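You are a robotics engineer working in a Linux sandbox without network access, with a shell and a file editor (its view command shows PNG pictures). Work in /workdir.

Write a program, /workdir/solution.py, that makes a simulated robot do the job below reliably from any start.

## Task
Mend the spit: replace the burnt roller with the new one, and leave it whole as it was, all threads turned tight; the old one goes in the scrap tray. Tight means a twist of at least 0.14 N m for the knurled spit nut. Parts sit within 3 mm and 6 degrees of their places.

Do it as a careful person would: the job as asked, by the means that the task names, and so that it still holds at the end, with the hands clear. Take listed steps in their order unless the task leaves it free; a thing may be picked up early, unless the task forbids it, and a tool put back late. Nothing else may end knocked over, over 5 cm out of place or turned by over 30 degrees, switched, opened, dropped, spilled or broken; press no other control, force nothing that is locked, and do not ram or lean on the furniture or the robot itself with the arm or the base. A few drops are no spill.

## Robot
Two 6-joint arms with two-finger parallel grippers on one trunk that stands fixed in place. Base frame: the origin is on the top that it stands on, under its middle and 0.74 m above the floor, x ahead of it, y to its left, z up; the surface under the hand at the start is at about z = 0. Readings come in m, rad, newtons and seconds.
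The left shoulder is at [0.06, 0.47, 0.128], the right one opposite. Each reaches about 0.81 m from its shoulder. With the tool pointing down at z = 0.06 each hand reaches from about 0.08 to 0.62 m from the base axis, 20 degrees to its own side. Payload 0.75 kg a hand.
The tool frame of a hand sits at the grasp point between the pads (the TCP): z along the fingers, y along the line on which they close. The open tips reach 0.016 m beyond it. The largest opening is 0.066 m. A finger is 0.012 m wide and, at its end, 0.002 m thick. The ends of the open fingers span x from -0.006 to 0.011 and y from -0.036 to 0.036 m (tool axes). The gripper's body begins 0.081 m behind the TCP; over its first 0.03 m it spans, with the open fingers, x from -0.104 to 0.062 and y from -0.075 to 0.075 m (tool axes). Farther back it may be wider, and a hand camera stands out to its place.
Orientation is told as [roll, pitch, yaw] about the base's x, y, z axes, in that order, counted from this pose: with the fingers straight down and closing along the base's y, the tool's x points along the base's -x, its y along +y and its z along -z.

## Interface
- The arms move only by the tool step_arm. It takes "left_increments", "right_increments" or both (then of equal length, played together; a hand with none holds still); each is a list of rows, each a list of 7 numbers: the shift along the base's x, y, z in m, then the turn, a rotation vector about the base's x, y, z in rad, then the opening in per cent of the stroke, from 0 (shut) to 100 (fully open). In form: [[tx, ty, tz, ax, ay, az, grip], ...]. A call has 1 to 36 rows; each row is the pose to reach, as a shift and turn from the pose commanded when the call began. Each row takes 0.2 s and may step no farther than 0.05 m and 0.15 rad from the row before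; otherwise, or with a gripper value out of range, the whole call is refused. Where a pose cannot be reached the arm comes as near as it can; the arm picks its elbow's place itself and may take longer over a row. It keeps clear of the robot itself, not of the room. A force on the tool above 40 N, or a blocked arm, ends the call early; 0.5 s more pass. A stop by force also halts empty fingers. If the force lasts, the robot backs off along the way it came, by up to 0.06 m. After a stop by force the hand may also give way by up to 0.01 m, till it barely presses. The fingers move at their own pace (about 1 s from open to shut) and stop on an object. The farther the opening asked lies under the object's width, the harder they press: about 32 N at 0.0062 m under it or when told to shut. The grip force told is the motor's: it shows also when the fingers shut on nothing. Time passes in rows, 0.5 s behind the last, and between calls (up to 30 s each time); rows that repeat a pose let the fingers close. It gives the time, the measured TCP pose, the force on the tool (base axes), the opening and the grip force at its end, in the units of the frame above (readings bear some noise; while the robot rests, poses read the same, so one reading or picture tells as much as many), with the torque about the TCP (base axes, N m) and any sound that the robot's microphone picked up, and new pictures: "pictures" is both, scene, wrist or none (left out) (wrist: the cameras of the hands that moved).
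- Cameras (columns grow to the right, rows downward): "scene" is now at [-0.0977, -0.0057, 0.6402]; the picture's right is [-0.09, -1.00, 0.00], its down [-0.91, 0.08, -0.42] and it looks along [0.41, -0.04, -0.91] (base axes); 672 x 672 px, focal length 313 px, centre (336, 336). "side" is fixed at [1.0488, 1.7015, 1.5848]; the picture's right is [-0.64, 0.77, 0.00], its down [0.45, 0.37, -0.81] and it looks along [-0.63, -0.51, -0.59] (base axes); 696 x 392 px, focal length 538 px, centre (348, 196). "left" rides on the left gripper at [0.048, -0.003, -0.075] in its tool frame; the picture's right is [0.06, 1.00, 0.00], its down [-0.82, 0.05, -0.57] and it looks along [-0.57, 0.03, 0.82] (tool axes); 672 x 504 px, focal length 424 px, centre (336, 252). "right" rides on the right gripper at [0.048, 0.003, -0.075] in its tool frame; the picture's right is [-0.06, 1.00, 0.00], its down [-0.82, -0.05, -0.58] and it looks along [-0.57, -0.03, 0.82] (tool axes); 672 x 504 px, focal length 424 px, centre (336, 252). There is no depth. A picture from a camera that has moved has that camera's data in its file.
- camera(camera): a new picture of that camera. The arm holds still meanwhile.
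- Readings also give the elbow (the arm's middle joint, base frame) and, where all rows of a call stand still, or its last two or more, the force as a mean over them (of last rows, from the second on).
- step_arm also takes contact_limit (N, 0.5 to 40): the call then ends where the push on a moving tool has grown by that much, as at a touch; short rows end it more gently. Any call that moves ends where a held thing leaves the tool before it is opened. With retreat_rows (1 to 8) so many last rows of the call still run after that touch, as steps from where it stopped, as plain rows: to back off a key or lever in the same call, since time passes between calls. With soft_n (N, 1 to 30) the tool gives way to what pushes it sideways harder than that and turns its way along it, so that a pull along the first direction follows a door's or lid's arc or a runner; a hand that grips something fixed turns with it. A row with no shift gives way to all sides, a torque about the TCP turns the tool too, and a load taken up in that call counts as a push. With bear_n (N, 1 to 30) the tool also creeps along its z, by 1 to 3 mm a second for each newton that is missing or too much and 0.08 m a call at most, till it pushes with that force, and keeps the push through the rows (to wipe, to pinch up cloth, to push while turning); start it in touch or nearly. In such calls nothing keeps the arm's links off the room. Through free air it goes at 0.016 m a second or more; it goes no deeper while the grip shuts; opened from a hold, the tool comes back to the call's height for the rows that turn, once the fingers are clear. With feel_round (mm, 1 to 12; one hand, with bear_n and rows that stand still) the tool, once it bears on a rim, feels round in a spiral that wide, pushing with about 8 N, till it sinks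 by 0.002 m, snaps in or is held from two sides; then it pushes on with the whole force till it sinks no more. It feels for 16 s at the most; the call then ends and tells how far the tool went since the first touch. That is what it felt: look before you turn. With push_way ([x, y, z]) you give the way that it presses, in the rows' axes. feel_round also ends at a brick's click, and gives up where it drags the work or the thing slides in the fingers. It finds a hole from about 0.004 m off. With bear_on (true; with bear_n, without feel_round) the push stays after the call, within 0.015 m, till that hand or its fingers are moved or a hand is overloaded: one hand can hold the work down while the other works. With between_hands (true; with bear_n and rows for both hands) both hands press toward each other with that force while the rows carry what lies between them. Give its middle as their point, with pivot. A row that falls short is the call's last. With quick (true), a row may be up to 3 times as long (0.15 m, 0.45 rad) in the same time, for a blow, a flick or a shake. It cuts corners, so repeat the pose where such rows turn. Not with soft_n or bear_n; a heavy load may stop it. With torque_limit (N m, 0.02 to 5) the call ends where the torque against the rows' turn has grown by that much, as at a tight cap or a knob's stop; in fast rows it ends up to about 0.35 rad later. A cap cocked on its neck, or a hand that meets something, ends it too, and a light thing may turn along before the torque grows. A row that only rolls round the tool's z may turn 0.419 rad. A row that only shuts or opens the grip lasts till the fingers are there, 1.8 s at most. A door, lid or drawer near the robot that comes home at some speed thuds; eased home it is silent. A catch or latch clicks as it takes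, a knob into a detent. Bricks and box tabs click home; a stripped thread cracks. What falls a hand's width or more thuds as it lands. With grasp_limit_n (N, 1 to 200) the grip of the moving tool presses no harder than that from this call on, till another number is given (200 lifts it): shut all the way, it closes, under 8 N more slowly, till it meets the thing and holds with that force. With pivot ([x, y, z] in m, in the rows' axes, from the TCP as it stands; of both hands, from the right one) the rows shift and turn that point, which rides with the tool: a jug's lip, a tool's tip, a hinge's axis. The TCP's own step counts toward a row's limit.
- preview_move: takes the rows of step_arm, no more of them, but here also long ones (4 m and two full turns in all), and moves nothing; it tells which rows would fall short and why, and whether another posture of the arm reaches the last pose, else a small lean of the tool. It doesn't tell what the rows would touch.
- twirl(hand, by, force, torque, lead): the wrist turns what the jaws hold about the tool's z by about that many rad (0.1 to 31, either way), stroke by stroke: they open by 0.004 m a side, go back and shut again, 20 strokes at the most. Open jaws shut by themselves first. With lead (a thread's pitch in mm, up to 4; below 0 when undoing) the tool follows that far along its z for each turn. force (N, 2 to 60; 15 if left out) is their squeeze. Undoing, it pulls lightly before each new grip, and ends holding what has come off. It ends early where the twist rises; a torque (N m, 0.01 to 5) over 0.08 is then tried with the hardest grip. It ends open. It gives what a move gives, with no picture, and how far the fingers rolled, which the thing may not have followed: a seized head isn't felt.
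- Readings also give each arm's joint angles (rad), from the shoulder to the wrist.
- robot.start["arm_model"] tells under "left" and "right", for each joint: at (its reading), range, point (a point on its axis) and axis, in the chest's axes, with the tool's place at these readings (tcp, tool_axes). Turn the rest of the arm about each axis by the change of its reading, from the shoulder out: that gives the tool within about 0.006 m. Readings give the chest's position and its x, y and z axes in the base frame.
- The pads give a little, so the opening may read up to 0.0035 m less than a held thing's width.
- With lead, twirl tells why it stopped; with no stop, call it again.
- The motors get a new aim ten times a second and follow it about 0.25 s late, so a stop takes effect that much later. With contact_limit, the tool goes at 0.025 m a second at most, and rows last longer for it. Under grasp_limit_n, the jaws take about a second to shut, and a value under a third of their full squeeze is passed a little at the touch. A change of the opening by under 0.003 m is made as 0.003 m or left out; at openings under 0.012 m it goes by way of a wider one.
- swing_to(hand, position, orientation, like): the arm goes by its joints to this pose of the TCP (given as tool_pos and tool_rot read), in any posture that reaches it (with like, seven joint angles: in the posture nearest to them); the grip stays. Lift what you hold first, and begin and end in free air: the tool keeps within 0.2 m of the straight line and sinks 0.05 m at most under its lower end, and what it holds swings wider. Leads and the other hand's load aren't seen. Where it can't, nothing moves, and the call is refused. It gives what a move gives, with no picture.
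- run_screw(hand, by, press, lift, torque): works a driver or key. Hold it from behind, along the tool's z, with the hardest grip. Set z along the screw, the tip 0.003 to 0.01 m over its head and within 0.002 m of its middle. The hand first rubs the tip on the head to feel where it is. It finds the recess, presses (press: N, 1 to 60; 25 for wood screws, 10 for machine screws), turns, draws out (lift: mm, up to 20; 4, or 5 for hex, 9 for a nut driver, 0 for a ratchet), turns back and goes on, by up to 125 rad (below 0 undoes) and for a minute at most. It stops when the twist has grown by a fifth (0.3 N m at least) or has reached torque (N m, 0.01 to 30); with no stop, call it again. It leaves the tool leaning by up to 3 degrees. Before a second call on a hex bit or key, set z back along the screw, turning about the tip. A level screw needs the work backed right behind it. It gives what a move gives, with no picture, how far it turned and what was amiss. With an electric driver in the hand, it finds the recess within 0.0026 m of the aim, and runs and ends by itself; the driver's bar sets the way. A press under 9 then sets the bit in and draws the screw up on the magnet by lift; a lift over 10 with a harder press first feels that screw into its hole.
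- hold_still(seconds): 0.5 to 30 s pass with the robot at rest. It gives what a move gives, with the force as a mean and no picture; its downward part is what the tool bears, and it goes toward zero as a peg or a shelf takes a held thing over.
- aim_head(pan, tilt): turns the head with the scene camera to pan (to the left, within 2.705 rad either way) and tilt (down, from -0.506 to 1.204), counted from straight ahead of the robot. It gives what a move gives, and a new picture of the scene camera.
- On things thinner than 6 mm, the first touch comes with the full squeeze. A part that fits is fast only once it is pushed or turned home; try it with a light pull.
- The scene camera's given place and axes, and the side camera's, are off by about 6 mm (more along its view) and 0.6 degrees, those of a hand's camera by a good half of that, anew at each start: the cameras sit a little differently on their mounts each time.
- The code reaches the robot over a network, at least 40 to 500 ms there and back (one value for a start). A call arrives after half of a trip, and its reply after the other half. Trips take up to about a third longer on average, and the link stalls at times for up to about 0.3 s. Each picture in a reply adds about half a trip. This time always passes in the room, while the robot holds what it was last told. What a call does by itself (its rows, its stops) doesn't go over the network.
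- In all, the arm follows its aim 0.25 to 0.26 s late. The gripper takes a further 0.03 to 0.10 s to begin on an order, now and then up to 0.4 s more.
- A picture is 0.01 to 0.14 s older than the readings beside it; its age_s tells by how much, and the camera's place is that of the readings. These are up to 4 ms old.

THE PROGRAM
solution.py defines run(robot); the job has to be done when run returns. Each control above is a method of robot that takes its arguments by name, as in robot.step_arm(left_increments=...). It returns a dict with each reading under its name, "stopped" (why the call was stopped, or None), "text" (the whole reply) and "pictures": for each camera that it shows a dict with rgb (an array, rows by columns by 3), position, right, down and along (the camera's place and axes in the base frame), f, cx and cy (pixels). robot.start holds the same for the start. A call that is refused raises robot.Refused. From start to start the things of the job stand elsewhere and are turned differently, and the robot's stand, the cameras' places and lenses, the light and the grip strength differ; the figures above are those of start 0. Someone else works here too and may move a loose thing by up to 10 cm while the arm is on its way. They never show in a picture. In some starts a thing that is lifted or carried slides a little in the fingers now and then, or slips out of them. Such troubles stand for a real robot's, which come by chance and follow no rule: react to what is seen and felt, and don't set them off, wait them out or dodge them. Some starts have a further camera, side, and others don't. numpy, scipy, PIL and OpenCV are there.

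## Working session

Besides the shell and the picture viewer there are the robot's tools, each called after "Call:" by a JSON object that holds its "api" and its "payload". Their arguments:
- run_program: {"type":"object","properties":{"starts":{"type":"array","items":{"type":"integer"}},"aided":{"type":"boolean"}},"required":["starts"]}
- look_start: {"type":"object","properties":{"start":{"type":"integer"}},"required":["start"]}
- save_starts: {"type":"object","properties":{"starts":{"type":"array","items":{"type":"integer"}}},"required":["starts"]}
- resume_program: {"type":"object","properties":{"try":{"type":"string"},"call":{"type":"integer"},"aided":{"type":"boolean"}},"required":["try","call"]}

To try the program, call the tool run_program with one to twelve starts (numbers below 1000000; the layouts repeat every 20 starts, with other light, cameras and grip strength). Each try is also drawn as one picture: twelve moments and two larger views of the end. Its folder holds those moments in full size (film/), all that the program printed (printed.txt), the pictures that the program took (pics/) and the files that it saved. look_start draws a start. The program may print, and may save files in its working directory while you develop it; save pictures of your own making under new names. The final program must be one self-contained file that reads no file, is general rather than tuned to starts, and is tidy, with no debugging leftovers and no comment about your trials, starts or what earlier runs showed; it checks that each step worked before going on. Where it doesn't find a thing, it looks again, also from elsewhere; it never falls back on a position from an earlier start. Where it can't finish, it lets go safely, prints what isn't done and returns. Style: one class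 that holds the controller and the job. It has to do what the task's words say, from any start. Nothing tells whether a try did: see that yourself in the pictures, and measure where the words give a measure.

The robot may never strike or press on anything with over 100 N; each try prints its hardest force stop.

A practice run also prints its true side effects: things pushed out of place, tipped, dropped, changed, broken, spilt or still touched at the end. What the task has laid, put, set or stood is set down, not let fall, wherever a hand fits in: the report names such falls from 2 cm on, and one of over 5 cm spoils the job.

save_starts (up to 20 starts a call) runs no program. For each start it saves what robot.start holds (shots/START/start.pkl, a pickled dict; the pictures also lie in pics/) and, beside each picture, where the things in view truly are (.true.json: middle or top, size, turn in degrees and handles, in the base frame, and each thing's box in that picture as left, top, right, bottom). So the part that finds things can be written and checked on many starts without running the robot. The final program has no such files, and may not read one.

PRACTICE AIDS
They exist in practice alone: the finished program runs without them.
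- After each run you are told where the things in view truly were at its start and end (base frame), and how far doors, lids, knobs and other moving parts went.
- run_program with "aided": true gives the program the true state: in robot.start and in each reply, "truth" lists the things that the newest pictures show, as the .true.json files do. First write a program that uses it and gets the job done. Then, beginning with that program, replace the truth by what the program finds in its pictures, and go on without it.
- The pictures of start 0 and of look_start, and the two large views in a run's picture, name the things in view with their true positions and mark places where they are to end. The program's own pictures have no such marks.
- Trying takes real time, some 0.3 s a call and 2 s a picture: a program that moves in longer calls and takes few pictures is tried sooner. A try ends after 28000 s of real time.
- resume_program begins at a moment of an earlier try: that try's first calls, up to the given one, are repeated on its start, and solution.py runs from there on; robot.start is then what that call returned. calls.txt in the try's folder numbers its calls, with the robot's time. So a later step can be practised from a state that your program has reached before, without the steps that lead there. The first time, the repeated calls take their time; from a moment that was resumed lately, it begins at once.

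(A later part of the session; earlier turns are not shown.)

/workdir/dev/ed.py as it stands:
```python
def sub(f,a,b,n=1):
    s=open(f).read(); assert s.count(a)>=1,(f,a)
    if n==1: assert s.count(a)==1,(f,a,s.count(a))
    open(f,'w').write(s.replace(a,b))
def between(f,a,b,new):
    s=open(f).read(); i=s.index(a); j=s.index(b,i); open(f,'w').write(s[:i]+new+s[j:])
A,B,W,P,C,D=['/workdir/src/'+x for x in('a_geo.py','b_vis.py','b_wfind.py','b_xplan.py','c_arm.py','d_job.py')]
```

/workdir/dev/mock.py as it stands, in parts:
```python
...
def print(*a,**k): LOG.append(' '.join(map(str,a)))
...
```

Call:
{"api": "run_program", "payload": {"starts": [252,253,254,255,256,257,258,259]}}

```text
start 252: the program ran to its end; ended at 757 s after 365 calls; force stops 0; side effects: none; picture: runs/030_start252/film.png
truly, at the start (base frame, m): spit stand middle [0.159, -0.063, 0.03], turned 50.0 degrees; spit spindle middle [0.159, -0.063, 0.121], turned 50.0 degrees; large roller middle [0.159, -0.063, 0.109], turned 50.0 degrees; new roller middle [0.138, 0.273, 0.026], turned 26.0 degrees; small roller middle [0.159, -0.063, 0.173], turned 50.0 degrees; end disc middle [0.159, -0.063, 0.193], turned 50.0 degrees; knurled spit nut middle [0.159, -0.063, 0.205], turned 50.0 degrees; spit end cap middle [0.159, -0.063, 0.225], turned 50.0 degrees; burnt roller middle [0.159, -0.063, 0.141], turned 50.0 degrees; cone spit scrap top [0.319, 0.181, 0.004], turned 55.0 degrees; roller board middle [0.157, 0.245, 0.01], turned 76.0 degrees; scrap tray middle [0.319, 0.181, 0.018], turned 55.0 degrees
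truly, at the end (base frame, m): spit stand middle [0.159, -0.063, 0.03], turned 50.0 degrees; spit spindle middle [0.159, -0.063, 0.121], turned 47.0 degrees; large roller middle [0.159, -0.063, 0.109], turned 47.0 degrees; new roller middle [0.159, -0.063, 0.141], turned -69.0 degrees; small roller middle [0.159, -0.063, 0.173], turned 49.0 degrees; end disc middle [0.159, -0.063, 0.193], turned 68.0 degrees; knurled spit nut middle [0.159, -0.063, 0.205], turned -133.0 degrees; spit end cap middle [0.159, -0.063, 0.225], turned 50.0 degrees; burnt roller middle [0.318, 0.179, 0.02], turned 63.0 degrees; cone spit scrap top [0.319, 0.181, 0.004], turned 55.0 degrees; roller board middle [0.157, 0.245, 0.01], turned 76.0 degrees
Setback: the burnt roller has left the fingers
Setback: the new roller has left the fingers
The spit is mended.

start 253: the program ran to its end; ended at 649 s after 299 calls; force stops 0; side effects: none; picture: runs/030_start253/film.png
truly, at the start (base frame, m): spit stand middle [0.208, 0.05, 0.03], turned 59.0 degrees; spit spindle middle [0.208, 0.05, 0.121], turned 59.0 degrees; large roller middle [0.208, 0.05, 0.109], turned 59.0 degrees; new roller middle [0.236, 0.26, 0.026], turned 129.0 degrees; small roller middle [0.208, 0.05, 0.173], turned 59.0 degrees; end disc middle [0.208, 0.05, 0.193], turned 59.0 degrees; knurled spit nut middle [0.208, 0.05, 0.205], turned 59.0 degrees; spit end cap middle [0.208, 0.05, 0.225], turned 59.0 degrees; burnt roller middle [0.208, 0.05, 0.141], turned 59.0 degrees; cone spit scrap top [0.386, 0.248, 0.004], turned 37.0 degrees; roller board middle [0.233, 0.304, 0.01], turned 34.0 degrees; scrap tray middle [0.386, 0.248, 0.018], turned 37.0 degrees
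truly, at the end (base frame, m): spit stand middle [0.208, 0.05, 0.03], turned 59.0 degrees; spit spindle middle [0.208, 0.05, 0.121], turned 56.0 degrees; large roller middle [0.208, 0.05, 0.109], turned 56.0 degrees; new roller middle [0.208, 0.05, 0.141], turned 64.0 degrees; small roller middle [0.208, 0.05, 0.173], turned 71.0 degrees; end disc middle [0.208, 0.05, 0.193], turned 70.0 degrees; knurled spit nut middle [0.208, 0.05, 0.205], turned 44.0 degrees; spit end cap middle [0.208, 0.05, 0.225], turned 15.0 degrees; burnt roller middle [0.387, 0.247, 0.02], turned 106.0 degrees; cone spit scrap top [0.386, 0.248, 0.004], turned 37.0 degrees; roller board middle [0.233, 0.304, 0.01], turned 34.0 degrees; scrap tray middle [0.386, 0.248, 0.018], turned 37.0 degrees
Setback: the fingers haven't got the cap
Setback: the cap isn't as it was
The spit is mended.

start 254: the program ran to its end; ended at 659 s after 288 calls; force stops 0; side effects: none; picture: runs/030_start254/film.png
truly, at the start (base frame, m): spit stand middle [0.143, -0.1, 0.03], turned 77.0 degrees; spit spindle middle [0.143, -0.1, 0.121], turned 77.0 degrees; large roller middle [0.143, -0.1, 0.109], turned 77.0 degrees; new roller middle [0.077, 0.22, 0.023], turned 27.0 degrees; small roller middle [0.143, -0.1, 0.173], turned 77.0 degrees; end disc middle [0.143, -0.1, 0.193], turned 77.0 degrees; knurled spit nut middle [0.143, -0.1, 0.205], turned 77.0 degrees; spit end cap middle [0.143, -0.1, 0.225], turned 77.0 degrees; burnt roller middle [0.143, -0.1, 0.141], turned 77.0 degrees; cone spit scrap top [0.23, 0.087, 0.004], turned 50.0 degrees
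truly, at the end (base frame, m): spit stand middle [0.143, -0.1, 0.03], turned 77.0 degrees; spit spindle middle [0.143, -0.1, 0.121], turned 74.0 degrees; large roller middle [0.143, -0.1, 0.109], turned 74.0 degrees; new roller middle [0.143, -0.1, 0.141], turned 157.0 degrees; small roller middle [0.143, -0.1, 0.173], turned 30.0 degrees; end disc middle [0.143, -0.1, 0.193], turned 29.0 degrees; knurled spit nut middle [0.143, -0.1, 0.205], turned 141.0 degrees; spit end cap middle [0.143, -0.1, 0.225], turned -26.0 degrees; burnt roller middle [0.229, 0.089, 0.02], turned 76.0 degrees; cone spit scrap top [0.23, 0.088, 0.004], turned 50.0 degrees
The spit is mended.

start 255: the program ran to its end; ended at 560 s after 274 calls; force stops 0; side effects: none; picture: runs/030_start255/film.png
truly, at the start (base frame, m): spit stand middle [0.141, 0.115, 0.03], turned 36.0 degrees; spit spindle middle [0.141, 0.115, 0.121], turned 36.0 degrees; large roller middle [0.141, 0.115, 0.109], turned 36.0 degrees; new roller middle [0.262, 0.34, 0.026], turned -122.0 degrees; small roller middle [0.141, 0.115, 0.173], turned 36.0 degrees; end disc middle [0.141, 0.115, 0.193], turned 36.0 degrees; knurled spit nut middle [0.141, 0.115, 0.205], turned 36.0 degrees; spit end cap middle [0.141, 0.115, 0.225], turned 36.0 degrees; burnt roller middle [0.141, 0.115, 0.141], turned 36.0 degrees; cone spit scrap top [0.388, 0.24, 0.004], turned 41.0 degrees; roller board middle [0.271, 0.311, 0.01], turned 47.0 degrees; scrap tray middle [0.388, 0.24, 0.018], turned 41.0 degrees
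truly, at the end (base frame, m): spit stand middle [0.141, 0.115, 0.03], turned 36.0 degrees; spit spindle middle [0.141, 0.115, 0.121], turned 32.0 degrees; large roller middle [0.141, 0.114, 0.109], turned 32.0 degrees; new roller middle [0.141, 0.114, 0.141], turned 159.0 degrees; small roller middle [0.141, 0.115, 0.173], turned 76.0 degrees; end disc middle [0.141, 0.115, 0.193], turned 60.0 degrees; knurled spit nut middle [0.141, 0.115, 0.205], turned 162.0 degrees; spit end cap middle [0.141, 0.115, 0.225], turned 65.0 degrees; burnt roller middle [0.391, 0.237, 0.02], turned 141.0 degrees; cone spit scrap top [0.388, 0.24, 0.004], turned 41.0 degrees; roller board middle [0.271, 0.311, 0.01], turned 47.0 degrees; scrap tray middle [0.388, 0.24, 0.018], turned 41.0 degrees
The spit is mended.

start 256: the program ran to its end; ended at 607 s after 280 calls; force stops 0; side effects: none; picture: runs/030_start256/film.png
truly, at the start (base frame, m): spit stand middle [0.168, 0.129, 0.03], turned 82.0 degrees; spit spindle middle [0.168, 0.129, 0.121], turned 82.0 degrees; large roller middle [0.168, 0.129, 0.109], turned 82.0 degrees; new roller middle [0.301, 0.305, 0.023], turned 63.0 degrees; small roller middle [0.168, 0.129, 0.173], turned 82.0 degrees; end disc middle [0.168, 0.129, 0.193], turned 82.0 degrees; knurled spit nut middle [0.168, 0.129, 0.205], turned 82.0 degrees; spit end cap middle [0.168, 0.129, 0.225], turned 82.0 degrees; burnt roller middle [0.168, 0.129, 0.141], turned 82.0 degrees; cone spit scrap top [0.402, 0.255, 0.004], turned 51.0 degrees; roller board middle [0.256, 0.35, 0.01], turned 60.0 degrees; scrap tray middle [0.402, 0.255, 0.018], turned 51.0 degrees
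truly, at the end (base frame, m): spit stand middle [0.168, 0.129, 0.03], turned 82.0 degrees; spit spindle middle [0.168, 0.129, 0.121], turned 79.0 degrees; large roller middle [0.168, 0.129, 0.109], turned 78.0 degrees; new roller middle [0.168, 0.129, 0.141], turned 11.0 degrees; small roller middle [0.168, 0.129, 0.173], turned 80.0 degrees; end disc middle [0.168, 0.129, 0.193], turned 83.0 degrees; knurled spit nut middle [0.168, 0.129, 0.205], turned -95.0 degrees; spit end cap middle [0.168, 0.129, 0.225], turned 84.0 degrees; burnt roller middle [0.403, 0.254, 0.02], turned 128.0 degrees; cone spit scrap top [0.402, 0.255, 0.004], turned 51.0 degrees; roller board middle [0.256, 0.35, 0.01], turned 60.0 degrees; scrap tray middle [0.402, 0.255, 0.018], turned 51.0 degrees
The spit is mended.

start 257: the program ran to its end; ended at 720 s after 317 calls; force stops 0; side effects: none; picture: runs/030_start257/film.png
truly, at the start (base frame, m): spit stand middle [0.157, -0.075, 0.03], turned 121.0 degrees; spit spindle middle [0.157, -0.075, 0.121], turned 121.0 degrees; large roller middle [0.157, -0.075, 0.109], turned 121.0 degrees; new roller middle [0.154, 0.255, 0.026], turned 74.0 degrees; small roller middle [0.157, -0.075, 0.173], turned 121.0 degrees; end disc middle [0.157, -0.075, 0.193], turned 121.0 degrees; knurled spit nut middle [0.157, -0.075, 0.205], turned 121.0 degrees; spit end cap middle [0.157, -0.075, 0.225], turned 121.0 degrees; burnt roller middle [0.157, -0.075, 0.141], turned 121.0 degrees; cone spit scrap top [0.318, 0.177, 0.004], turned 45.0 degrees; roller board middle [0.186, 0.232, 0.01], turned 51.0 degrees; scrap tray middle [0.318, 0.177, 0.018], turned 45.0 degrees
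truly, at the end (base frame, m): spit stand middle [0.157, -0.075, 0.03], turned 121.0 degrees; spit spindle middle [0.157, -0.075, 0.121], turned 118.0 degrees; large roller middle [0.157, -0.075, 0.109], turned 118.0 degrees; new roller middle [0.158, -0.075, 0.141], turned -21.0 degrees; small roller middle [0.157, -0.075, 0.173], turned 103.0 degrees; end disc middle [0.157, -0.075, 0.193], turned 106.0 degrees; knurled spit nut middle [0.157, -0.074, 0.205], turned 140.0 degrees; spit end cap middle [0.157, -0.074, 0.225], turned 107.0 degrees; burnt roller middle [0.317, 0.177, 0.02], turned 135.0 degrees; cone spit scrap top [0.318, 0.177, 0.004], turned 45.0 degrees; roller board middle [0.186, 0.232, 0.01], turned 51.0 degrees
Setback: the small roller isn't as it was
The spit is mended.

start 258: the program ran to its end; ended at 688 s after 319 calls; force stops 0; side effects: none; picture: runs/030_start258/film.png
truly, at the start (base frame, m): spit stand middle [0.127, -0.126, 0.03], turned 52.0 degrees; spit spindle middle [0.127, -0.126, 0.121], turned 52.0 degrees; large roller middle [0.127, -0.126, 0.109], turned 52.0 degrees; new roller middle [0.085, 0.115, 0.026], turned 161.0 degrees; small roller middle [0.127, -0.126, 0.173], turned 52.0 degrees; end disc middle [0.128, -0.126, 0.193], turned 52.0 degrees; knurled spit nut middle [0.128, -0.126, 0.205], turned 52.0 degrees; spit end cap middle [0.128, -0.126, 0.225], turned 52.0 degrees; burnt roller middle [0.127, -0.126, 0.141], turned 52.0 degrees; cone spit scrap top [0.271, 0.122, 0.004], turned 63.0 degrees
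truly, at the end (base frame, m): spit stand middle [0.127, -0.126, 0.03], turned 52.0 degrees; spit spindle middle [0.128, -0.126, 0.121], turned 50.0 degrees; large roller middle [0.128, -0.126, 0.109], turned 50.0 degrees; new roller middle [0.127, -0.126, 0.141], turned 106.0 degrees; small roller middle [0.128, -0.126, 0.173], turned 21.0 degrees; end disc middle [0.128, -0.126, 0.193], turned 6.0 degrees; knurled spit nut middle [0.128, -0.126, 0.205], turned 136.0 degrees; spit end cap middle [0.128, -0.126, 0.225], turned 25.0 degrees; burnt roller middle [0.271, 0.121, 0.02], turned -37.0 degrees; cone spit scrap top [0.271, 0.122, 0.004], turned 63.0 degrees
Setback: the new roller has left the fingers
The spit is mended.

start 259: the program ran to its end; ended at 599 s after 297 calls; force stops 0; side effects: none; picture: runs/030_start259/film.png
truly, at the start (base frame, m): spit stand middle [0.197, 0.024, 0.03], turned 52.0 degrees; spit spindle middle [0.197, 0.024, 0.121], turned 52.0 degrees; large roller middle [0.197, 0.024, 0.109], turned 52.0 degrees; new roller middle [0.162, 0.308, 0.026], turned -72.0 degrees; small roller middle [0.197, 0.024, 0.173], turned 52.0 degrees; end disc middle [0.197, 0.024, 0.193], turned 52.0 degrees; knurled spit nut middle [0.197, 0.024, 0.205], turned 52.0 degrees; spit end cap middle [0.197, 0.024, 0.225], turned 52.0 degrees; burnt roller middle [0.197, 0.024, 0.141], turned 52.0 degrees; cone spit scrap top [0.32, 0.191, 0.004], turned 41.0 degrees; scrap tray middle [0.32, 0.191, 0.018], turned 41.0 degrees; roller board middle [0.177, 0.248, 0.01], turned 59.0 degrees
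truly, at the end (base frame, m): spit stand middle [0.197, 0.024, 0.03], turned 52.0 degrees; spit spindle middle [0.197, 0.024, 0.121], turned 49.0 degrees; large roller middle [0.198, 0.024, 0.109], turned 48.0 degrees; new roller middle [0.198, 0.024, 0.141], turned -90.0 degrees; small roller middle [0.197, 0.024, 0.173], turned 36.0 degrees; end disc middle [0.197, 0.024, 0.193], turned 36.0 degrees; knurled spit nut middle [0.197, 0.024, 0.205], turned -167.0 degrees; spit end cap middle [0.197, 0.024, 0.225], turned -142.0 degrees; burnt roller middle [0.324, 0.186, 0.02], turned 71.0 degrees; cone spit scrap top [0.32, 0.191, 0.004], turned 41.0 degrees; roller board middle [0.177, 0.251, 0.01], turned 59.0 degrees; scrap tray middle [0.32, 0.191, 0.018], turned 41.0 degrees
The spit is mended.
```

```bash
cd /workdir && cmp solution.py final_029.py && cmp solution.py runs/030_start259/solution.py && echo same; ls . dev | head -120; grep -l -i "breakaway\|break" dev/*.py *.py 2>/dev/null; tail -45 runs/030_start259/calls.txt; ls runs/030_start259/pics | tail -30
```

```text
same
.:
__pycache__
dev
final.py
final_029.py
mk.sh
pics
runs
shots
solution.py
src
src_bak_023
src_bak_026
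src_bak_029
start0
v

dev:
base.py
cal100.pkl
cal110.pkl
col.pkl
coll.py
coll2.py
coll3.py
crop.py
ds.py
e1.py
e10.py
e11.py
e12.py
e13.py
e14.py
e15.py
e2.py
e3.py
e4.py
e40.py
e41.py
e42.py
e43.py
e44.py
e45.py
e46.py
e47.py
e5.py
e6.py
e7.py
e8.py
e9.py
ed.py
f5.pkl
hy.py
hy2.py
hy3.py
kin.py
lg.py
m7.py
misses.py
mk.sh
mkresume.py
mock.py
mos.py
mp.py
ov.py
plans1.py
rec.py
rp.py
s1.py
servo.py
shapes.py
sv1.py
sv2.py
t1.py
t10.py
t11.py
t12.py
t13.py
t14.py
t15.py
t2.py
t20.py
t21.py
t22.py
t23.py
t24.py
t25.py
t26.py
t27.py
t28.py
t29.py
t3.py
t30.py
t31.py
t32.py
t33.py
t34.py
t4.py
t40.py
t41.py
t42.py
t42b.py
t43.py
t44.py
t45.py
t46.py
t47.py
t48.py
t49.py
t5.py
t50.py
t51.py
t52.py
t53.py
t6.py
t7.py
t8.py
t9.py
tail.py
tail_drill.py
dev/e1.py
dev/e13.py
dev/e14.py
dev/e46.py
dev/hy3.py
dev/kin.py
dev/misses.py
dev/rp.py
dev/servo.py
dev/t20.py
dev/true.py
final_029.py
solution.py
253 518.3 s step_arm
254 519.2 s step_arm
255 521.6 s step_arm
256 525.5 s step_arm
257 527.2 s step_arm
258 530.8 s step_arm
259 531.7 s step_arm
260 534.1 s step_arm
261 538.0 s step_arm
262 539.7 s step_arm
263 543.4 s step_arm
264 544.3 s step_arm
265 545.3 s step_arm
266 546.2 s step_arm
267 547.0 s step_arm
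268 547.9 s step_arm
269 550.2 s step_arm
270 551.7 s step_arm
271 552.6 s swing_to
272 554.3 s step_arm
273 556.3 s step_arm
274 557.1 s step_arm
275 558.2 s step_arm
276 560.1 s step_arm
277 563.5 s step_arm
278 564.4 s swing_to
279 566.4 s step_arm
280 568.1 s step_arm
281 569.2 s step_arm
282 573.3 s step_arm
283 574.3 s step_arm
284 576.0 s step_arm
285 576.9 s step_arm
286 577.8 s step_arm
287 580.0 s step_arm
288 581.7 s step_arm
289 585.4 s step_arm
290 586.9 s step_arm
291 588.2 s step_arm
292 589.4 s step_arm
293 590.9 s step_arm
294 593.0 s step_arm
295 594.3 s step_arm
296 595.4 s step_arm
297 599.0 s step_arm
254_left.json
254_left.png
265_left.json
265_left.png
266_left.json
266_left.png
272_left.json
272_left.png
280_left.json
280_left.png
286_left.json
286_left.png
292_left.json
292_left.png
297_left.json
297_left.png
302_left.json
302_left.png
308_left.json
308_left.png
318_left.json
318_left.png
326_left.json
326_left.png
327_left.json
327_left.png
334_left.json
334_left.png
342_left.json
342_left.png
```

View /workdir/runs/030_start252/film.png

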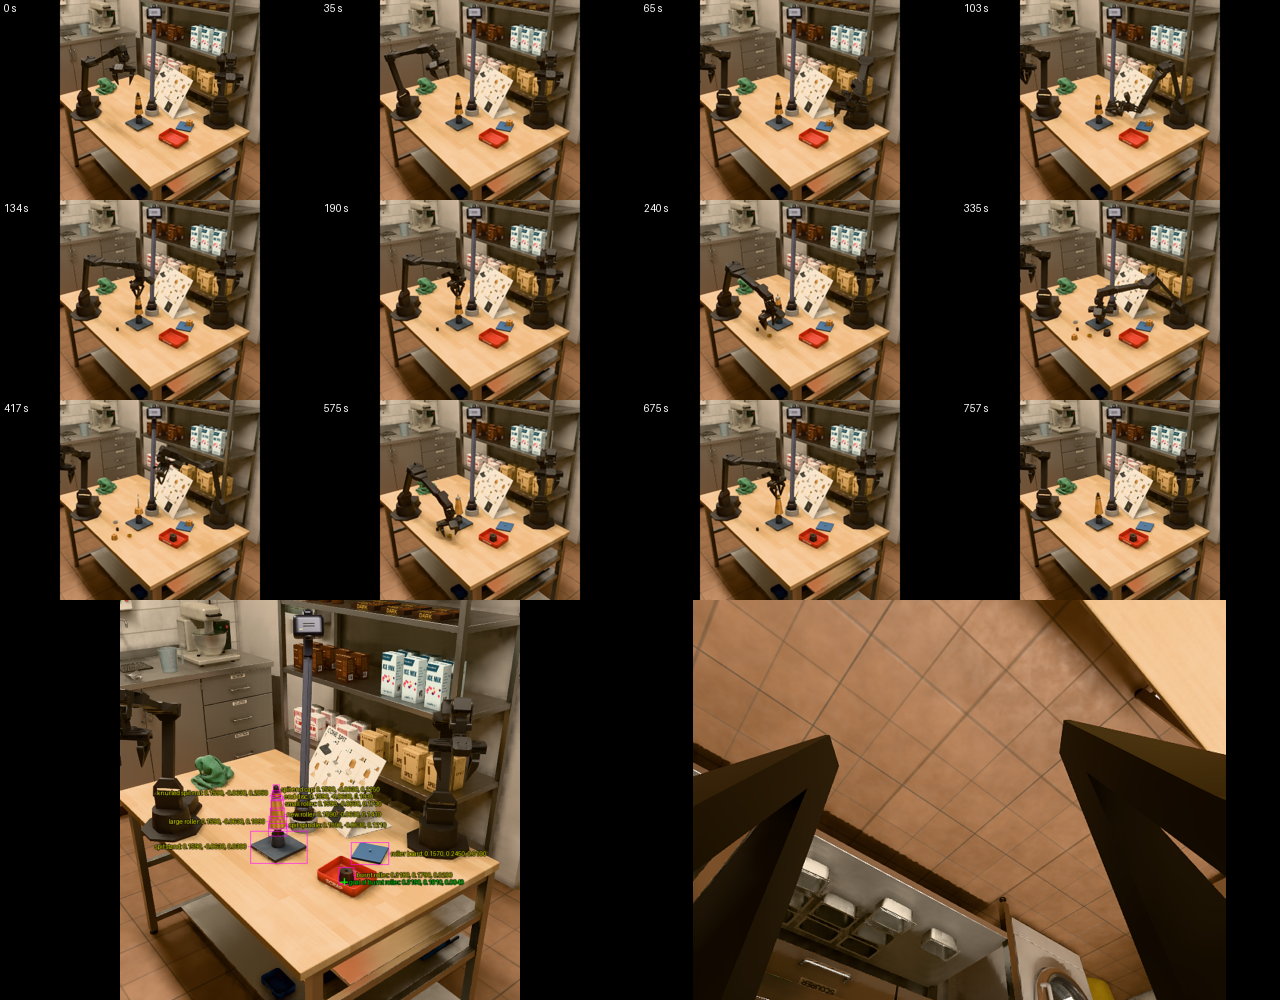

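```bash
cd /workdir && grep -n -i "break" dev/e1.py dev/e13.py dev/e14.py dev/e46.py | cut -c1-220; echo; cat dev/e14.py | head -70; for d in runs/029_* runs/030_*; do echo -n "$d: "; grep swing_to $d/calls.txt | awk '{printf "%s ", $1}'; tail -1 $d/calls.txt; done
```

```text
dev/e1.py:118:                break
dev/e1.py:127:                break
dev/e13.py:25:            if d.r['stopped']: break
dev/e14.py:22:            if d.r['stopped']: break
dev/e46.py:50:                break

def put(d,name,top,below,seat,off,R,sp):
    """below: foot of part under TCP"""
    d.line(sp+(.245+below)*Z,R,pictures='wrist'); p,Rt=d.true()
    o,Q=see_part(d,name,p+Rt@[.0035,0,below],12); foot=(o-p)@Rt
    c=see_spit(d,top,.226); t=c+off-R@foot
    d.line(t+.007*Z,R,step=.01); d.err(t+.007*Z); d.exact(t+.007*Z,R,tol=.0012,n=2); d.tr('spindle')
    d.line(t+(seat-.226-.006)*Z,R,step=.005,contact_limit=6,pictures='wrist'); d.st('down'); print('      foot z',(d.true()[0]+d.true()[1]@foot)[2])
def get(d,name,xy,z,dia,top,yaw=None):
    R=down(np.arctan2(xy[1]-.47,xy[0]-.06)); d.line([*xy,.27],R,grip=(dia+.02)/.066*100); d.line([*xy,z+.05],R,pictures='wrist')
    o,Q=see_part(d,name,[*xy,0],sr=.01); t=np.r_[o[:2],z]+R@[-.0035,0,0]
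    d.line(t+.008*Z,R,step=.015); d.err(t+.008*Z); d.line(t,R,step=.01); d.err(t); d.exact(t,R,tol=.002,n=2)
    d.squeeze(0,grasp_limit_n=20); d.joints([d.q()+d.delta]*2); d.st('grip'); d.line(np.r_[t[:2],.27],R); return d.true()
def leave(d):
    d.squeeze(min(100,(d.r['left_gripper_width']+.016)/.066*100)); p,R=d.true(); d.line([*p[:2],.27],R)

def run(robot):
    d=start7(robot); d.grip['left']=0; d.sp=np.array([.2568,.0902,0]); R=down(d.az+2.9)
    try:
        for i in range(7):
            d.squeeze(60); d.roll(2.9,quick=True,step=.44,pictures='wrist'); c=see_spit(d,4,.2168); t=c+R@[-.002,0,0]; d.err(t); d.exact(t,R,tol=.003,n=1)
            d.squeeze(0,grasp_limit_n=15); d.roll(-2.9,step=.4,torque_limit=.12); d.st('turn'); d.tr('nut','spindle','stand'); print(d.q()[5])
            if d.r['stopped']: break
        d.squeeze(60); d.roll(1.0,quick=True,step=.44,pictures='wrist'); R=down(d.az+1.0); c=see_spit(d,5,.2155); t=c+R@[-.003,0,0]; d.err(t); d.exact(t,R,tol=.002,n=2)
        d.squeeze(0,grasp_limit_n=200); d.tr('nut','spindle','stand')
        for lim in (.15,.2,.3,.45):
            d.roll(d.q()[5]-.5,step=.03,torque_limit=lim); d.st('tighten'); d.tr('nut','spindle','stand'); print(d.q()[5])
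        leave(d); d.roll(0); d.line(d.sp+.29*Z,down(d.az))
        xy=(.360,.102); R=down(d.az); d.line([.33,.17,.29],R); d.line([*xy,.07],R,grip=55,pictures='wrist')
        o,Q=see_part(d,'cap',[*xy,0],sr=.01); t=np.r_[o[:2],.021]+R@[-.0035,0,0]
        d.line(t+.008*Z,R,step=.015); d.line(t,R,step=.01); d.err(t); d.exact(t,R,tol=.002,n=2)
        d.squeeze(0,grasp_limit_n=200); d.st('grip'); d.line([*xy,.1],R); d.line([.33,.17,.29],R)
        d.line(d.sp+.27*Z,R,pictures='wrist'); p,Rt=d.true()
        o,Q=see_part(d,'cap',p+Rt@[.0035,0,.021],12); foot=(o-p)@Rt
        c=see_spit(d,5,.226); t=c+.001*d.v-R@foot
        d.line(t+.005*Z,R,step=.01); d.err(t+.005*Z); d.exact(t+.005*Z,R,tol=.001,n=3); d.tr('spindle','cap')
        for i in range(7):
            d.rel([0,0,-.005],n=2,pictures='wrist'); d.st('push'); d.tr('cap')
    finally:
        d.save()
runs/029_start240: 1 6 280 287 307 611.1 s step_arm
runs/029_start241: 1 3 257 265 283 586.2 s step_arm
runs/029_start242: 1 6 272 280 299 626.5 s step_arm
runs/029_start243: 1 3 283 291 309 667.5 s step_arm
runs/029_start244: 1 3 257 266 283 593.2 s step_arm
runs/029_start245: 1 3 277 286 304 611.3 s step_arm
runs/029_start246: 1 3 151 158 160 289 296 325 698.9 s step_arm
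runs/029_start247: 1 3 255 263 282 555.8 s step_arm
runs/029_start248: 1 6 276 285 305 597.1 s step_arm
runs/029_start249: 1 3 277 287 307 696.2 s step_arm
runs/029_start250: 1 6 258 266 285 574.5 s step_arm
runs/029_start251: 1 3 285 293 314 767.5 s step_arm
runs/030_start252: 1 6 147 178 336 346 365 757.4 s step_arm
runs/030_start253: 1 3 255 265 299 648.5 s step_arm
runs/030_start254: 1 6 262 269 288 659.2 s step_arm
runs/030_start255: 1 3 247 255 274 560.2 s step_arm
runs/030_start256: 1 3 254 261 280 606.8 s step_arm
runs/030_start257: 1 6 290 298 317 720.0 s step_arm
runs/030_start258: 1 6 167 290 300 319 688.4 s step_arm
runs/030_start259: 1 3 271 278 297 599.0 s step_arm
```

```bash
cd /workdir && cat > dev/probe_tight.py <<'EOF'
"""Throwaway probe: from the end of the tightening stroke, turn the nut back in small steps and read the twist."""
import numpy as np
from scipy.spatial.transform import Rotation


def run(robot):
    r = robot.start
    hand = min(("left", "right"), key=lambda h: r[h + "_gripper_width"])
    z = (Rotation.from_euler("xyz", r[hand + "_tool_rot"]).as_matrix() @ np.diag([-1.0, 1, -1]))[:, 2]
    twist = lambda reply: float(np.dot(reply[hand + "_ft_torque"], z))
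    print(hand, "width", r[hand + "_gripper_width"], "| stop:", r["stopped"], "| twist %.2f" % twist(r))
    q0, rows = r[hand + "_joint angles"][6], []
    for step in [0.015] * 24 + [0.04] * 14:
        r = robot.step_arm(**{hand + "_increments": [[0, 0, 0, *(-step * z).tolist(), 0.0]]})
        rows.append((abs(r[hand + "_joint angles"][6] - q0), twist(r)))
    rows = np.array(rows)
    print("rolled:", " ".join("%.2f" % a for a in rows[:, 0]))
    print("twist: ", " ".join("%.2f" % a for a in rows[:, 1]))
    free = np.median(rows[-5:, 1])
    print("free %.3f, peak beyond it %.3f" % (free, (rows[:, 1] - free).max()))
EOF
cp dev/probe_tight.py solution.py
```

```text
(no output)
```

Call:
{"api": "resume_program", "payload": {"try": "030_start259", "call": 277}}

```text
start 259: the program ran to its end; ended at 597 s after 38 calls; force stops 0; side effects: cone spit nut is still touched; picture: runs/031_start259/film.png
truly, at the start (base frame, m): spit stand middle [0.197, 0.024, 0.03], turned 52.0 degrees; spit spindle middle [0.197, 0.024, 0.121], turned 52.0 degrees; large roller middle [0.197, 0.024, 0.109], turned 52.0 degrees; new roller middle [0.162, 0.308, 0.026], turned -72.0 degrees; small roller middle [0.197, 0.024, 0.173], turned 52.0 degrees; end disc middle [0.197, 0.024, 0.193], turned 52.0 degrees; knurled spit nut middle [0.197, 0.024, 0.205], turned 52.0 degrees; spit end cap middle [0.197, 0.024, 0.225], turned 52.0 degrees; burnt roller middle [0.197, 0.024, 0.141], turned 52.0 degrees; cone spit scrap top [0.32, 0.191, 0.004], turned 41.0 degrees; scrap tray middle [0.32, 0.191, 0.018], turned 41.0 degrees; roller board middle [0.177, 0.248, 0.01], turned 59.0 degrees
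truly, at the end (base frame, m): spit stand middle [0.197, 0.024, 0.03], turned 52.0 degrees; spit spindle middle [0.197, 0.024, 0.121], turned 57.0 degrees; large roller middle [0.198, 0.025, 0.109], turned 56.0 degrees; new roller middle [0.198, 0.024, 0.141], turned -82.0 degrees; small roller middle [0.197, 0.024, 0.173], turned 44.0 degrees; end disc middle [0.197, 0.024, 0.193], turned 44.0 degrees; spit end cap middle [0.174, 0.151, 0.012], turned -83.0 degrees; burnt roller middle [0.324, 0.186, 0.02], turned 71.0 degrees; cone spit scrap top [0.32, 0.191, 0.004], turned 41.0 degrees; scrap tray middle [0.32, 0.191, 0.018], turned 41.0 degrees; roller board middle [0.177, 0.251, 0.01], turned 59.0 degrees; cone spit leaflet middle [-0.151, 0.156, 0.133], turned 50.0 degrees; plate board middle [0.223, 0.145, -0.177], turned 45.0 degrees; heater guard middle [0.316, 0.168, -0.17], turned 45.0 degrees
left width 0.0261 | stop: stopped in row 10 (left hand): the torque grew by the amount asked; the commanded pose is now the measured one | twist 0.02
rolled: 0.01 0.02 0.05 0.06 0.07 0.09 0.10 0.12 0.14 0.15 0.16 0.17 0.18 0.20 0.21 0.23 0.25 0.26 0.27 0.28 0.30 0.32 0.33 0.35 0.39 0.43 0.47 0.52 0.56 0.60 0.65 0.69 0.73 0.77 0.81 0.85 0.89 0.92
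twist:  0.03 0.09 0.06 0.10 0.05 0.03 0.08 0.08 0.10 0.17 0.25 0.27 0.30 0.33 0.28 0.32 0.31 0.30 0.32 0.28 0.28 0.30 0.29 0.24 0.27 0.23 0.21 0.20 0.13 0.11 0.09 0.07 0.08 0.09 0.06 0.06 0.07 0.07
free 0.068, peak beyond it 0.263
```

```bash
cd /workdir && cp final_029.py solution.py
```

```text
(no output)
```

```bash
cd /workdir && cmp solution.py final_029.py && echo "final in place" && cp dev/probe_tight.py solution.py
```

```text
final in place
```

Call:
{"api": "resume_program", "payload": {"try": "030_start252", "call": 345}}

```text
start 252: the program ran to its end; ended at 757 s after 38 calls; force stops 0; side effects: cone spit nut is still touched; picture: runs/032_start252/film.png
truly, at the start (base frame, m): spit stand middle [0.159, -0.063, 0.03], turned 50.0 degrees; spit spindle middle [0.159, -0.063, 0.121], turned 50.0 degrees; large roller middle [0.159, -0.063, 0.109], turned 50.0 degrees; new roller middle [0.138, 0.273, 0.026], turned 26.0 degrees; small roller middle [0.159, -0.063, 0.173], turned 50.0 degrees; end disc middle [0.159, -0.063, 0.193], turned 50.0 degrees; knurled spit nut middle [0.159, -0.063, 0.205], turned 50.0 degrees; spit end cap middle [0.159, -0.063, 0.225], turned 50.0 degrees; burnt roller middle [0.159, -0.063, 0.141], turned 50.0 degrees; cone spit scrap top [0.319, 0.181, 0.004], turned 55.0 degrees; roller board middle [0.157, 0.245, 0.01], turned 76.0 degrees; scrap tray middle [0.319, 0.181, 0.018], turned 55.0 degrees
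truly, at the end (base frame, m): spit stand middle [0.159, -0.063, 0.03], turned 50.0 degrees; spit spindle middle [0.159, -0.062, 0.121], turned 54.0 degrees; large roller middle [0.159, -0.063, 0.109], turned 54.0 degrees; new roller middle [0.159, -0.062, 0.141], turned -62.0 degrees; small roller middle [0.159, -0.062, 0.173], turned 55.0 degrees; end disc middle [0.159, -0.062, 0.193], turned 74.0 degrees; knurled spit nut middle [0.159, -0.062, 0.205], turned -84.0 degrees; spit end cap middle [0.25, -0.189, 0.012], turned 35.0 degrees; burnt roller middle [0.318, 0.179, 0.02], turned 63.0 degrees; cone spit scrap top [0.319, 0.181, 0.004], turned 55.0 degrees; scrap tray middle [0.319, 0.181, 0.018], turned 55.0 degrees; roller board middle [0.157, 0.245, 0.01], turned 76.0 degrees; cone spit leaflet middle [-0.16, 0.121, 0.133], turned 34.0 degrees
right width 0.0258 | stop: stopped in row 7 (right hand): the torque grew by the amount asked; the commanded pose is now the measured one | twist 0.00
rolled: 0.01 0.03 0.04 0.06 0.08 0.09 0.11 0.12 0.13 0.15 0.16 0.17 0.18 0.19 0.21 0.23 0.24 0.25 0.28 0.29 0.30 0.32 0.33 0.35 0.39 0.43 0.47 0.52 0.56 0.60 0.65 0.68 0.72 0.77 0.81 0.85 0.89 0.93
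twist:  0.03 0.05 0.05 -0.01 -0.00 0.04 0.05 0.05 0.08 0.17 0.19 0.18 0.22 0.27 0.28 0.29 0.29 0.29 0.23 0.26 0.30 0.30 0.28 0.31 0.23 0.25 0.17 0.16 0.14 0.15 0.10 0.09 0.07 0.10 0.05 0.11 0.09 0.07
free 0.087, peak beyond it 0.225
```

Call:
{"api": "resume_program", "payload": {"try": "030_start254", "call": 268}}

```text
start 254: the program ran to its end; ended at 660 s after 38 calls; force stops 0; side effects: cone spit nut is still touched; picture: runs/033_start254/film.png
truly, at the start (base frame, m): spit stand middle [0.143, -0.1, 0.03], turned 77.0 degrees; spit spindle middle [0.143, -0.1, 0.121], turned 77.0 degrees; large roller middle [0.143, -0.1, 0.109], turned 77.0 degrees; new roller middle [0.077, 0.22, 0.023], turned 27.0 degrees; small roller middle [0.143, -0.1, 0.173], turned 77.0 degrees; end disc middle [0.143, -0.1, 0.193], turned 77.0 degrees; knurled spit nut middle [0.143, -0.1, 0.205], turned 77.0 degrees; spit end cap middle [0.143, -0.1, 0.225], turned 77.0 degrees; burnt roller middle [0.143, -0.1, 0.141], turned 77.0 degrees; cone spit scrap top [0.23, 0.087, 0.004], turned 50.0 degrees
truly, at the end (base frame, m): spit stand middle [0.143, -0.1, 0.03], turned 77.0 degrees; spit spindle middle [0.143, -0.1, 0.121], turned 80.0 degrees; large roller middle [0.143, -0.1, 0.109], turned 79.0 degrees; new roller middle [0.143, -0.1, 0.141], turned 163.0 degrees; small roller middle [0.144, -0.1, 0.173], turned 36.0 degrees; end disc middle [0.144, -0.099, 0.193], turned 35.0 degrees; knurled spit nut middle [0.144, -0.1, 0.205], turned -170.0 degrees; spit end cap middle [0.267, -0.194, 0.012], turned -59.0 degrees; burnt roller middle [0.229, 0.089, 0.02], turned 76.0 degrees; cone spit scrap top [0.23, 0.088, 0.004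], turned 50.0 degrees; scrap tray middle [0.23, 0.088, 0.018], turned 50.0 degrees; roller board middle [0.122, 0.176, 0.01], turned 43.0 degrees; cone spit leaflet middle [-0.217, 0.075, 0.133], turned 42.0 degrees; plate board middle [0.152, 0.074, -0.177], turned 45.0 degrees
right width 0.0258 | stop: stopped in row 14 (right hand): the torque grew by the amount asked; the commanded pose is now the measured one | twist -0.01
rolled: 0.02 0.03 0.04 0.05 0.07 0.08 0.10 0.11 0.13 0.15 0.16 0.17 0.18 0.20 0.21 0.22 0.24 0.25 0.27 0.28 0.30 0.32 0.33 0.35 0.39 0.43 0.47 0.52 0.56 0.59 0.64 0.67 0.72 0.76 0.80 0.84 0.88 0.92
twist:  0.02 0.10 0.07 0.09 0.08 0.11 0.13 0.11 0.17 0.12 0.21 0.24 0.36 0.30 0.34 0.31 0.31 0.29 0.30 0.33 0.34 0.32 0.31 0.30 0.25 0.24 0.20 0.18 0.16 0.16 0.16 0.09 0.05 0.06 0.06 0.08 0.12 0.08
free 0.080, peak beyond it 0.275
```

```bash
cd /workdir && cp final_029.py solution.py && cmp solution.py runs/030_start259/solution.py && echo "final restored"
```

```text
final restored
```

Call:
{"api": "run_program", "payload": {"starts": [260,268,274,277]}}

```text
start 260: the program ran to its end; ended at 688 s after 314 calls; force stops 0; side effects: none; picture: runs/034_start260/film.png
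truly, at the start (base frame, m): spit stand middle [0.141, -0.096, 0.03], turned 69.0 degrees; spit spindle middle [0.141, -0.096, 0.121], turned 69.0 degrees; large roller middle [0.141, -0.096, 0.109], turned 69.0 degrees; new roller middle [0.124, 0.163, 0.026], turned 50.0 degrees; small roller middle [0.141, -0.096, 0.173], turned 69.0 degrees; end disc middle [0.141, -0.096, 0.193], turned 69.0 degrees; knurled spit nut middle [0.141, -0.096, 0.205], turned 69.0 degrees; spit end cap middle [0.141, -0.096, 0.225], turned 69.0 degrees; burnt roller middle [0.141, -0.096, 0.141], turned 69.0 degrees; cone spit scrap top [0.27, 0.128, 0.004], turned 51.0 degrees
truly, at the end (base frame, m): spit stand middle [0.141, -0.096, 0.03], turned 69.0 degrees; spit spindle middle [0.141, -0.096, 0.121], turned 66.0 degrees; large roller middle [0.141, -0.096, 0.109], turned 66.0 degrees; new roller middle [0.141, -0.095, 0.141], turned -135.0 degrees; small roller middle [0.141, -0.096, 0.173], turned 37.0 degrees; end disc middle [0.141, -0.096, 0.193], turned 38.0 degrees; knurled spit nut middle [0.141, -0.096, 0.205], turned 155.0 degrees; spit end cap middle [0.141, -0.096, 0.225], turned 40.0 degrees; burnt roller middle [0.273, 0.128, 0.02], turned -19.0 degrees; cone spit scrap top [0.27, 0.128, 0.004], turned 51.0 degrees
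The spit is mended.

start 268: the program ran to its end; ended at 615 s after 305 calls; force stops 0; side effects: none; picture: runs/034_start268/film.png
truly, at the start (base frame, m): spit stand middle [0.308, -0.064, 0.03], turned -15.0 degrees; spit spindle middle [0.308, -0.064, 0.121], turned -15.0 degrees; large roller middle [0.308, -0.064, 0.109], turned -15.0 degrees; new roller middle [0.434, -0.265, 0.026], turned -94.0 degrees; small roller middle [0.308, -0.064, 0.173], turned -15.0 degrees; end disc middle [0.308, -0.064, 0.193], turned -15.0 degrees; knurled spit nut middle [0.308, -0.064, 0.205], turned -15.0 degrees; spit end cap middle [0.308, -0.064, 0.225], turned -15.0 degrees; burnt roller middle [0.308, -0.064, 0.141], turned -15.0 degrees; cone spit scrap top [0.256, -0.294, 0.004], turned -96.0 degrees; scrap tray middle [0.256, -0.294, 0.018], turned -96.0 degrees; green t-shirt middle [0.291, 0.633, 0.032], its own corners (two of the hem, then the upper outer ends) [[0.296, 0.554, 0.001], [0.287, 0.626, 0.001], [0.389, 0.682, 0.001], [0.214, 0.578, 0.001]], the middle of its top edge [0.313, 0.717, 0.005], 20% lying open; roller board middle [0.389, -0.276, 0.01], turned -90.0 degrees
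truly, at the end (base frame, m): spit stand middle [0.308, -0.064, 0.03], turned -15.0 degrees; spit spindle middle [0.308, -0.065, 0.121], turned -18.0 degrees; large roller middle [0.308, -0.064, 0.109], turned -18.0 degrees; new roller middle [0.308, -0.064, 0.141], turned -67.0 degrees; small roller middle [0.308, -0.064, 0.173], turned -18.0 degrees; end disc middle [0.308, -0.064, 0.193], turned -89.0 degrees; knurled spit nut middle [0.308, -0.065, 0.205], turned -172.0 degrees; spit end cap middle [0.308, -0.065, 0.225], turned 110.0 degrees; burnt roller middle [0.25, -0.292, 0.02], turned -30.0 degrees; cone spit scrap top [0.256, -0.293, 0.004], turned -96.0 degrees; green t-shirt middle [0.291, 0.633, 0.032], its own corners (two of the hem, then the upper outer ends) [[0.296, 0.554, 0.001], [0.287, 0.626, 0.001], [0.389, 0.682, 0.001], [0.214, 0.578, 0.001]], the middle of its top edge [0.313, 0.717, 0.005], 20% lying open; scrap tray middle [0.256, -0.293, 0.018], turned -96.0 degrees; roller board middle [0.389, -0.276, 0.01], turned -90.0 degrees
Setback: the disc has left the fingers
The spit is mended.

start 274: the program ran to its end; ended at 647 s after 286 calls; force stops 0; side effects: none; picture: runs/034_start274/film.png
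truly, at the start (base frame, m): spit stand middle [0.143, -0.1, 0.03], turned 77.0 degrees; spit spindle middle [0.143, -0.1, 0.121], turned 77.0 degrees; large roller middle [0.143, -0.1, 0.109], turned 77.0 degrees; new roller middle [0.077, 0.22, 0.023], turned 27.0 degrees; small roller middle [0.143, -0.1, 0.173], turned 77.0 degrees; end disc middle [0.143, -0.1, 0.193], turned 77.0 degrees; knurled spit nut middle [0.143, -0.1, 0.205], turned 77.0 degrees; spit end cap middle [0.143, -0.1, 0.225], turned 77.0 degrees; burnt roller middle [0.143, -0.1, 0.141], turned 77.0 degrees; cone spit scrap top [0.23, 0.087, 0.004], turned 50.0 degrees
truly, at the end (base frame, m): spit stand middle [0.143, -0.1, 0.03], turned 77.0 degrees; spit spindle middle [0.143, -0.1, 0.121], turned 74.0 degrees; large roller middle [0.143, -0.1, 0.109], turned 73.0 degrees; new roller middle [0.143, -0.1, 0.141], turned 156.0 degrees; small roller middle [0.143, -0.099, 0.173], turned 33.0 degrees; end disc middle [0.143, -0.1, 0.193], turned 24.0 degrees; knurled spit nut middle [0.143, -0.1, 0.205], turned 12.0 degrees; spit end cap middle [0.143, -0.1, 0.225], turned -14.0 degrees; burnt roller middle [0.23, 0.089, 0.02], turned 77.0 degrees; cone spit scrap top [0.23, 0.087, 0.004], turned 50.0 degrees
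The spit is mended.

start 277: the program ran to its end; ended at 686 s after 302 calls; force stops 0; side effects: none; picture: runs/034_start277/film.png
truly, at the start (base frame, m): spit stand middle [0.157, -0.075, 0.03], turned 121.0 degrees; spit spindle middle [0.157, -0.075, 0.121], turned 121.0 degrees; large roller middle [0.157, -0.075, 0.109], turned 121.0 degrees; new roller middle [0.154, 0.255, 0.026], turned 74.0 degrees; small roller middle [0.157, -0.075, 0.173], turned 121.0 degrees; end disc middle [0.157, -0.075, 0.193], turned 121.0 degrees; knurled spit nut middle [0.157, -0.075, 0.205], turned 121.0 degrees; spit end cap middle [0.157, -0.075, 0.225], turned 121.0 degrees; burnt roller middle [0.157, -0.075, 0.141], turned 121.0 degrees; cone spit scrap top [0.318, 0.177, 0.004], turned 45.0 degrees; roller board middle [0.186, 0.232, 0.01], turned 51.0 degrees; scrap tray middle [0.318, 0.177, 0.018], turned 45.0 degrees
truly, at the end (base frame, m): spit stand middle [0.157, -0.075, 0.03], turned 121.0 degrees; spit spindle middle [0.157, -0.074, 0.121], turned 119.0 degrees; large roller middle [0.157, -0.075, 0.109], turned 118.0 degrees; new roller middle [0.157, -0.075, 0.141], turned -35.0 degrees; small roller middle [0.157, -0.075, 0.173], turned 103.0 degrees; end disc middle [0.157, -0.074, 0.193], turned 110.0 degrees; knurled spit nut middle [0.157, -0.074, 0.205], turned -169.0 degrees; spit end cap middle [0.157, -0.074, 0.225], turned 106.0 degrees; burnt roller middle [0.32, 0.177, 0.02], turned 121.0 degrees; cone spit scrap top [0.318, 0.177, 0.004], turned 45.0 degrees; roller board middle [0.186, 0.232, 0.01], turned 51.0 degrees
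The spit is mended.
```

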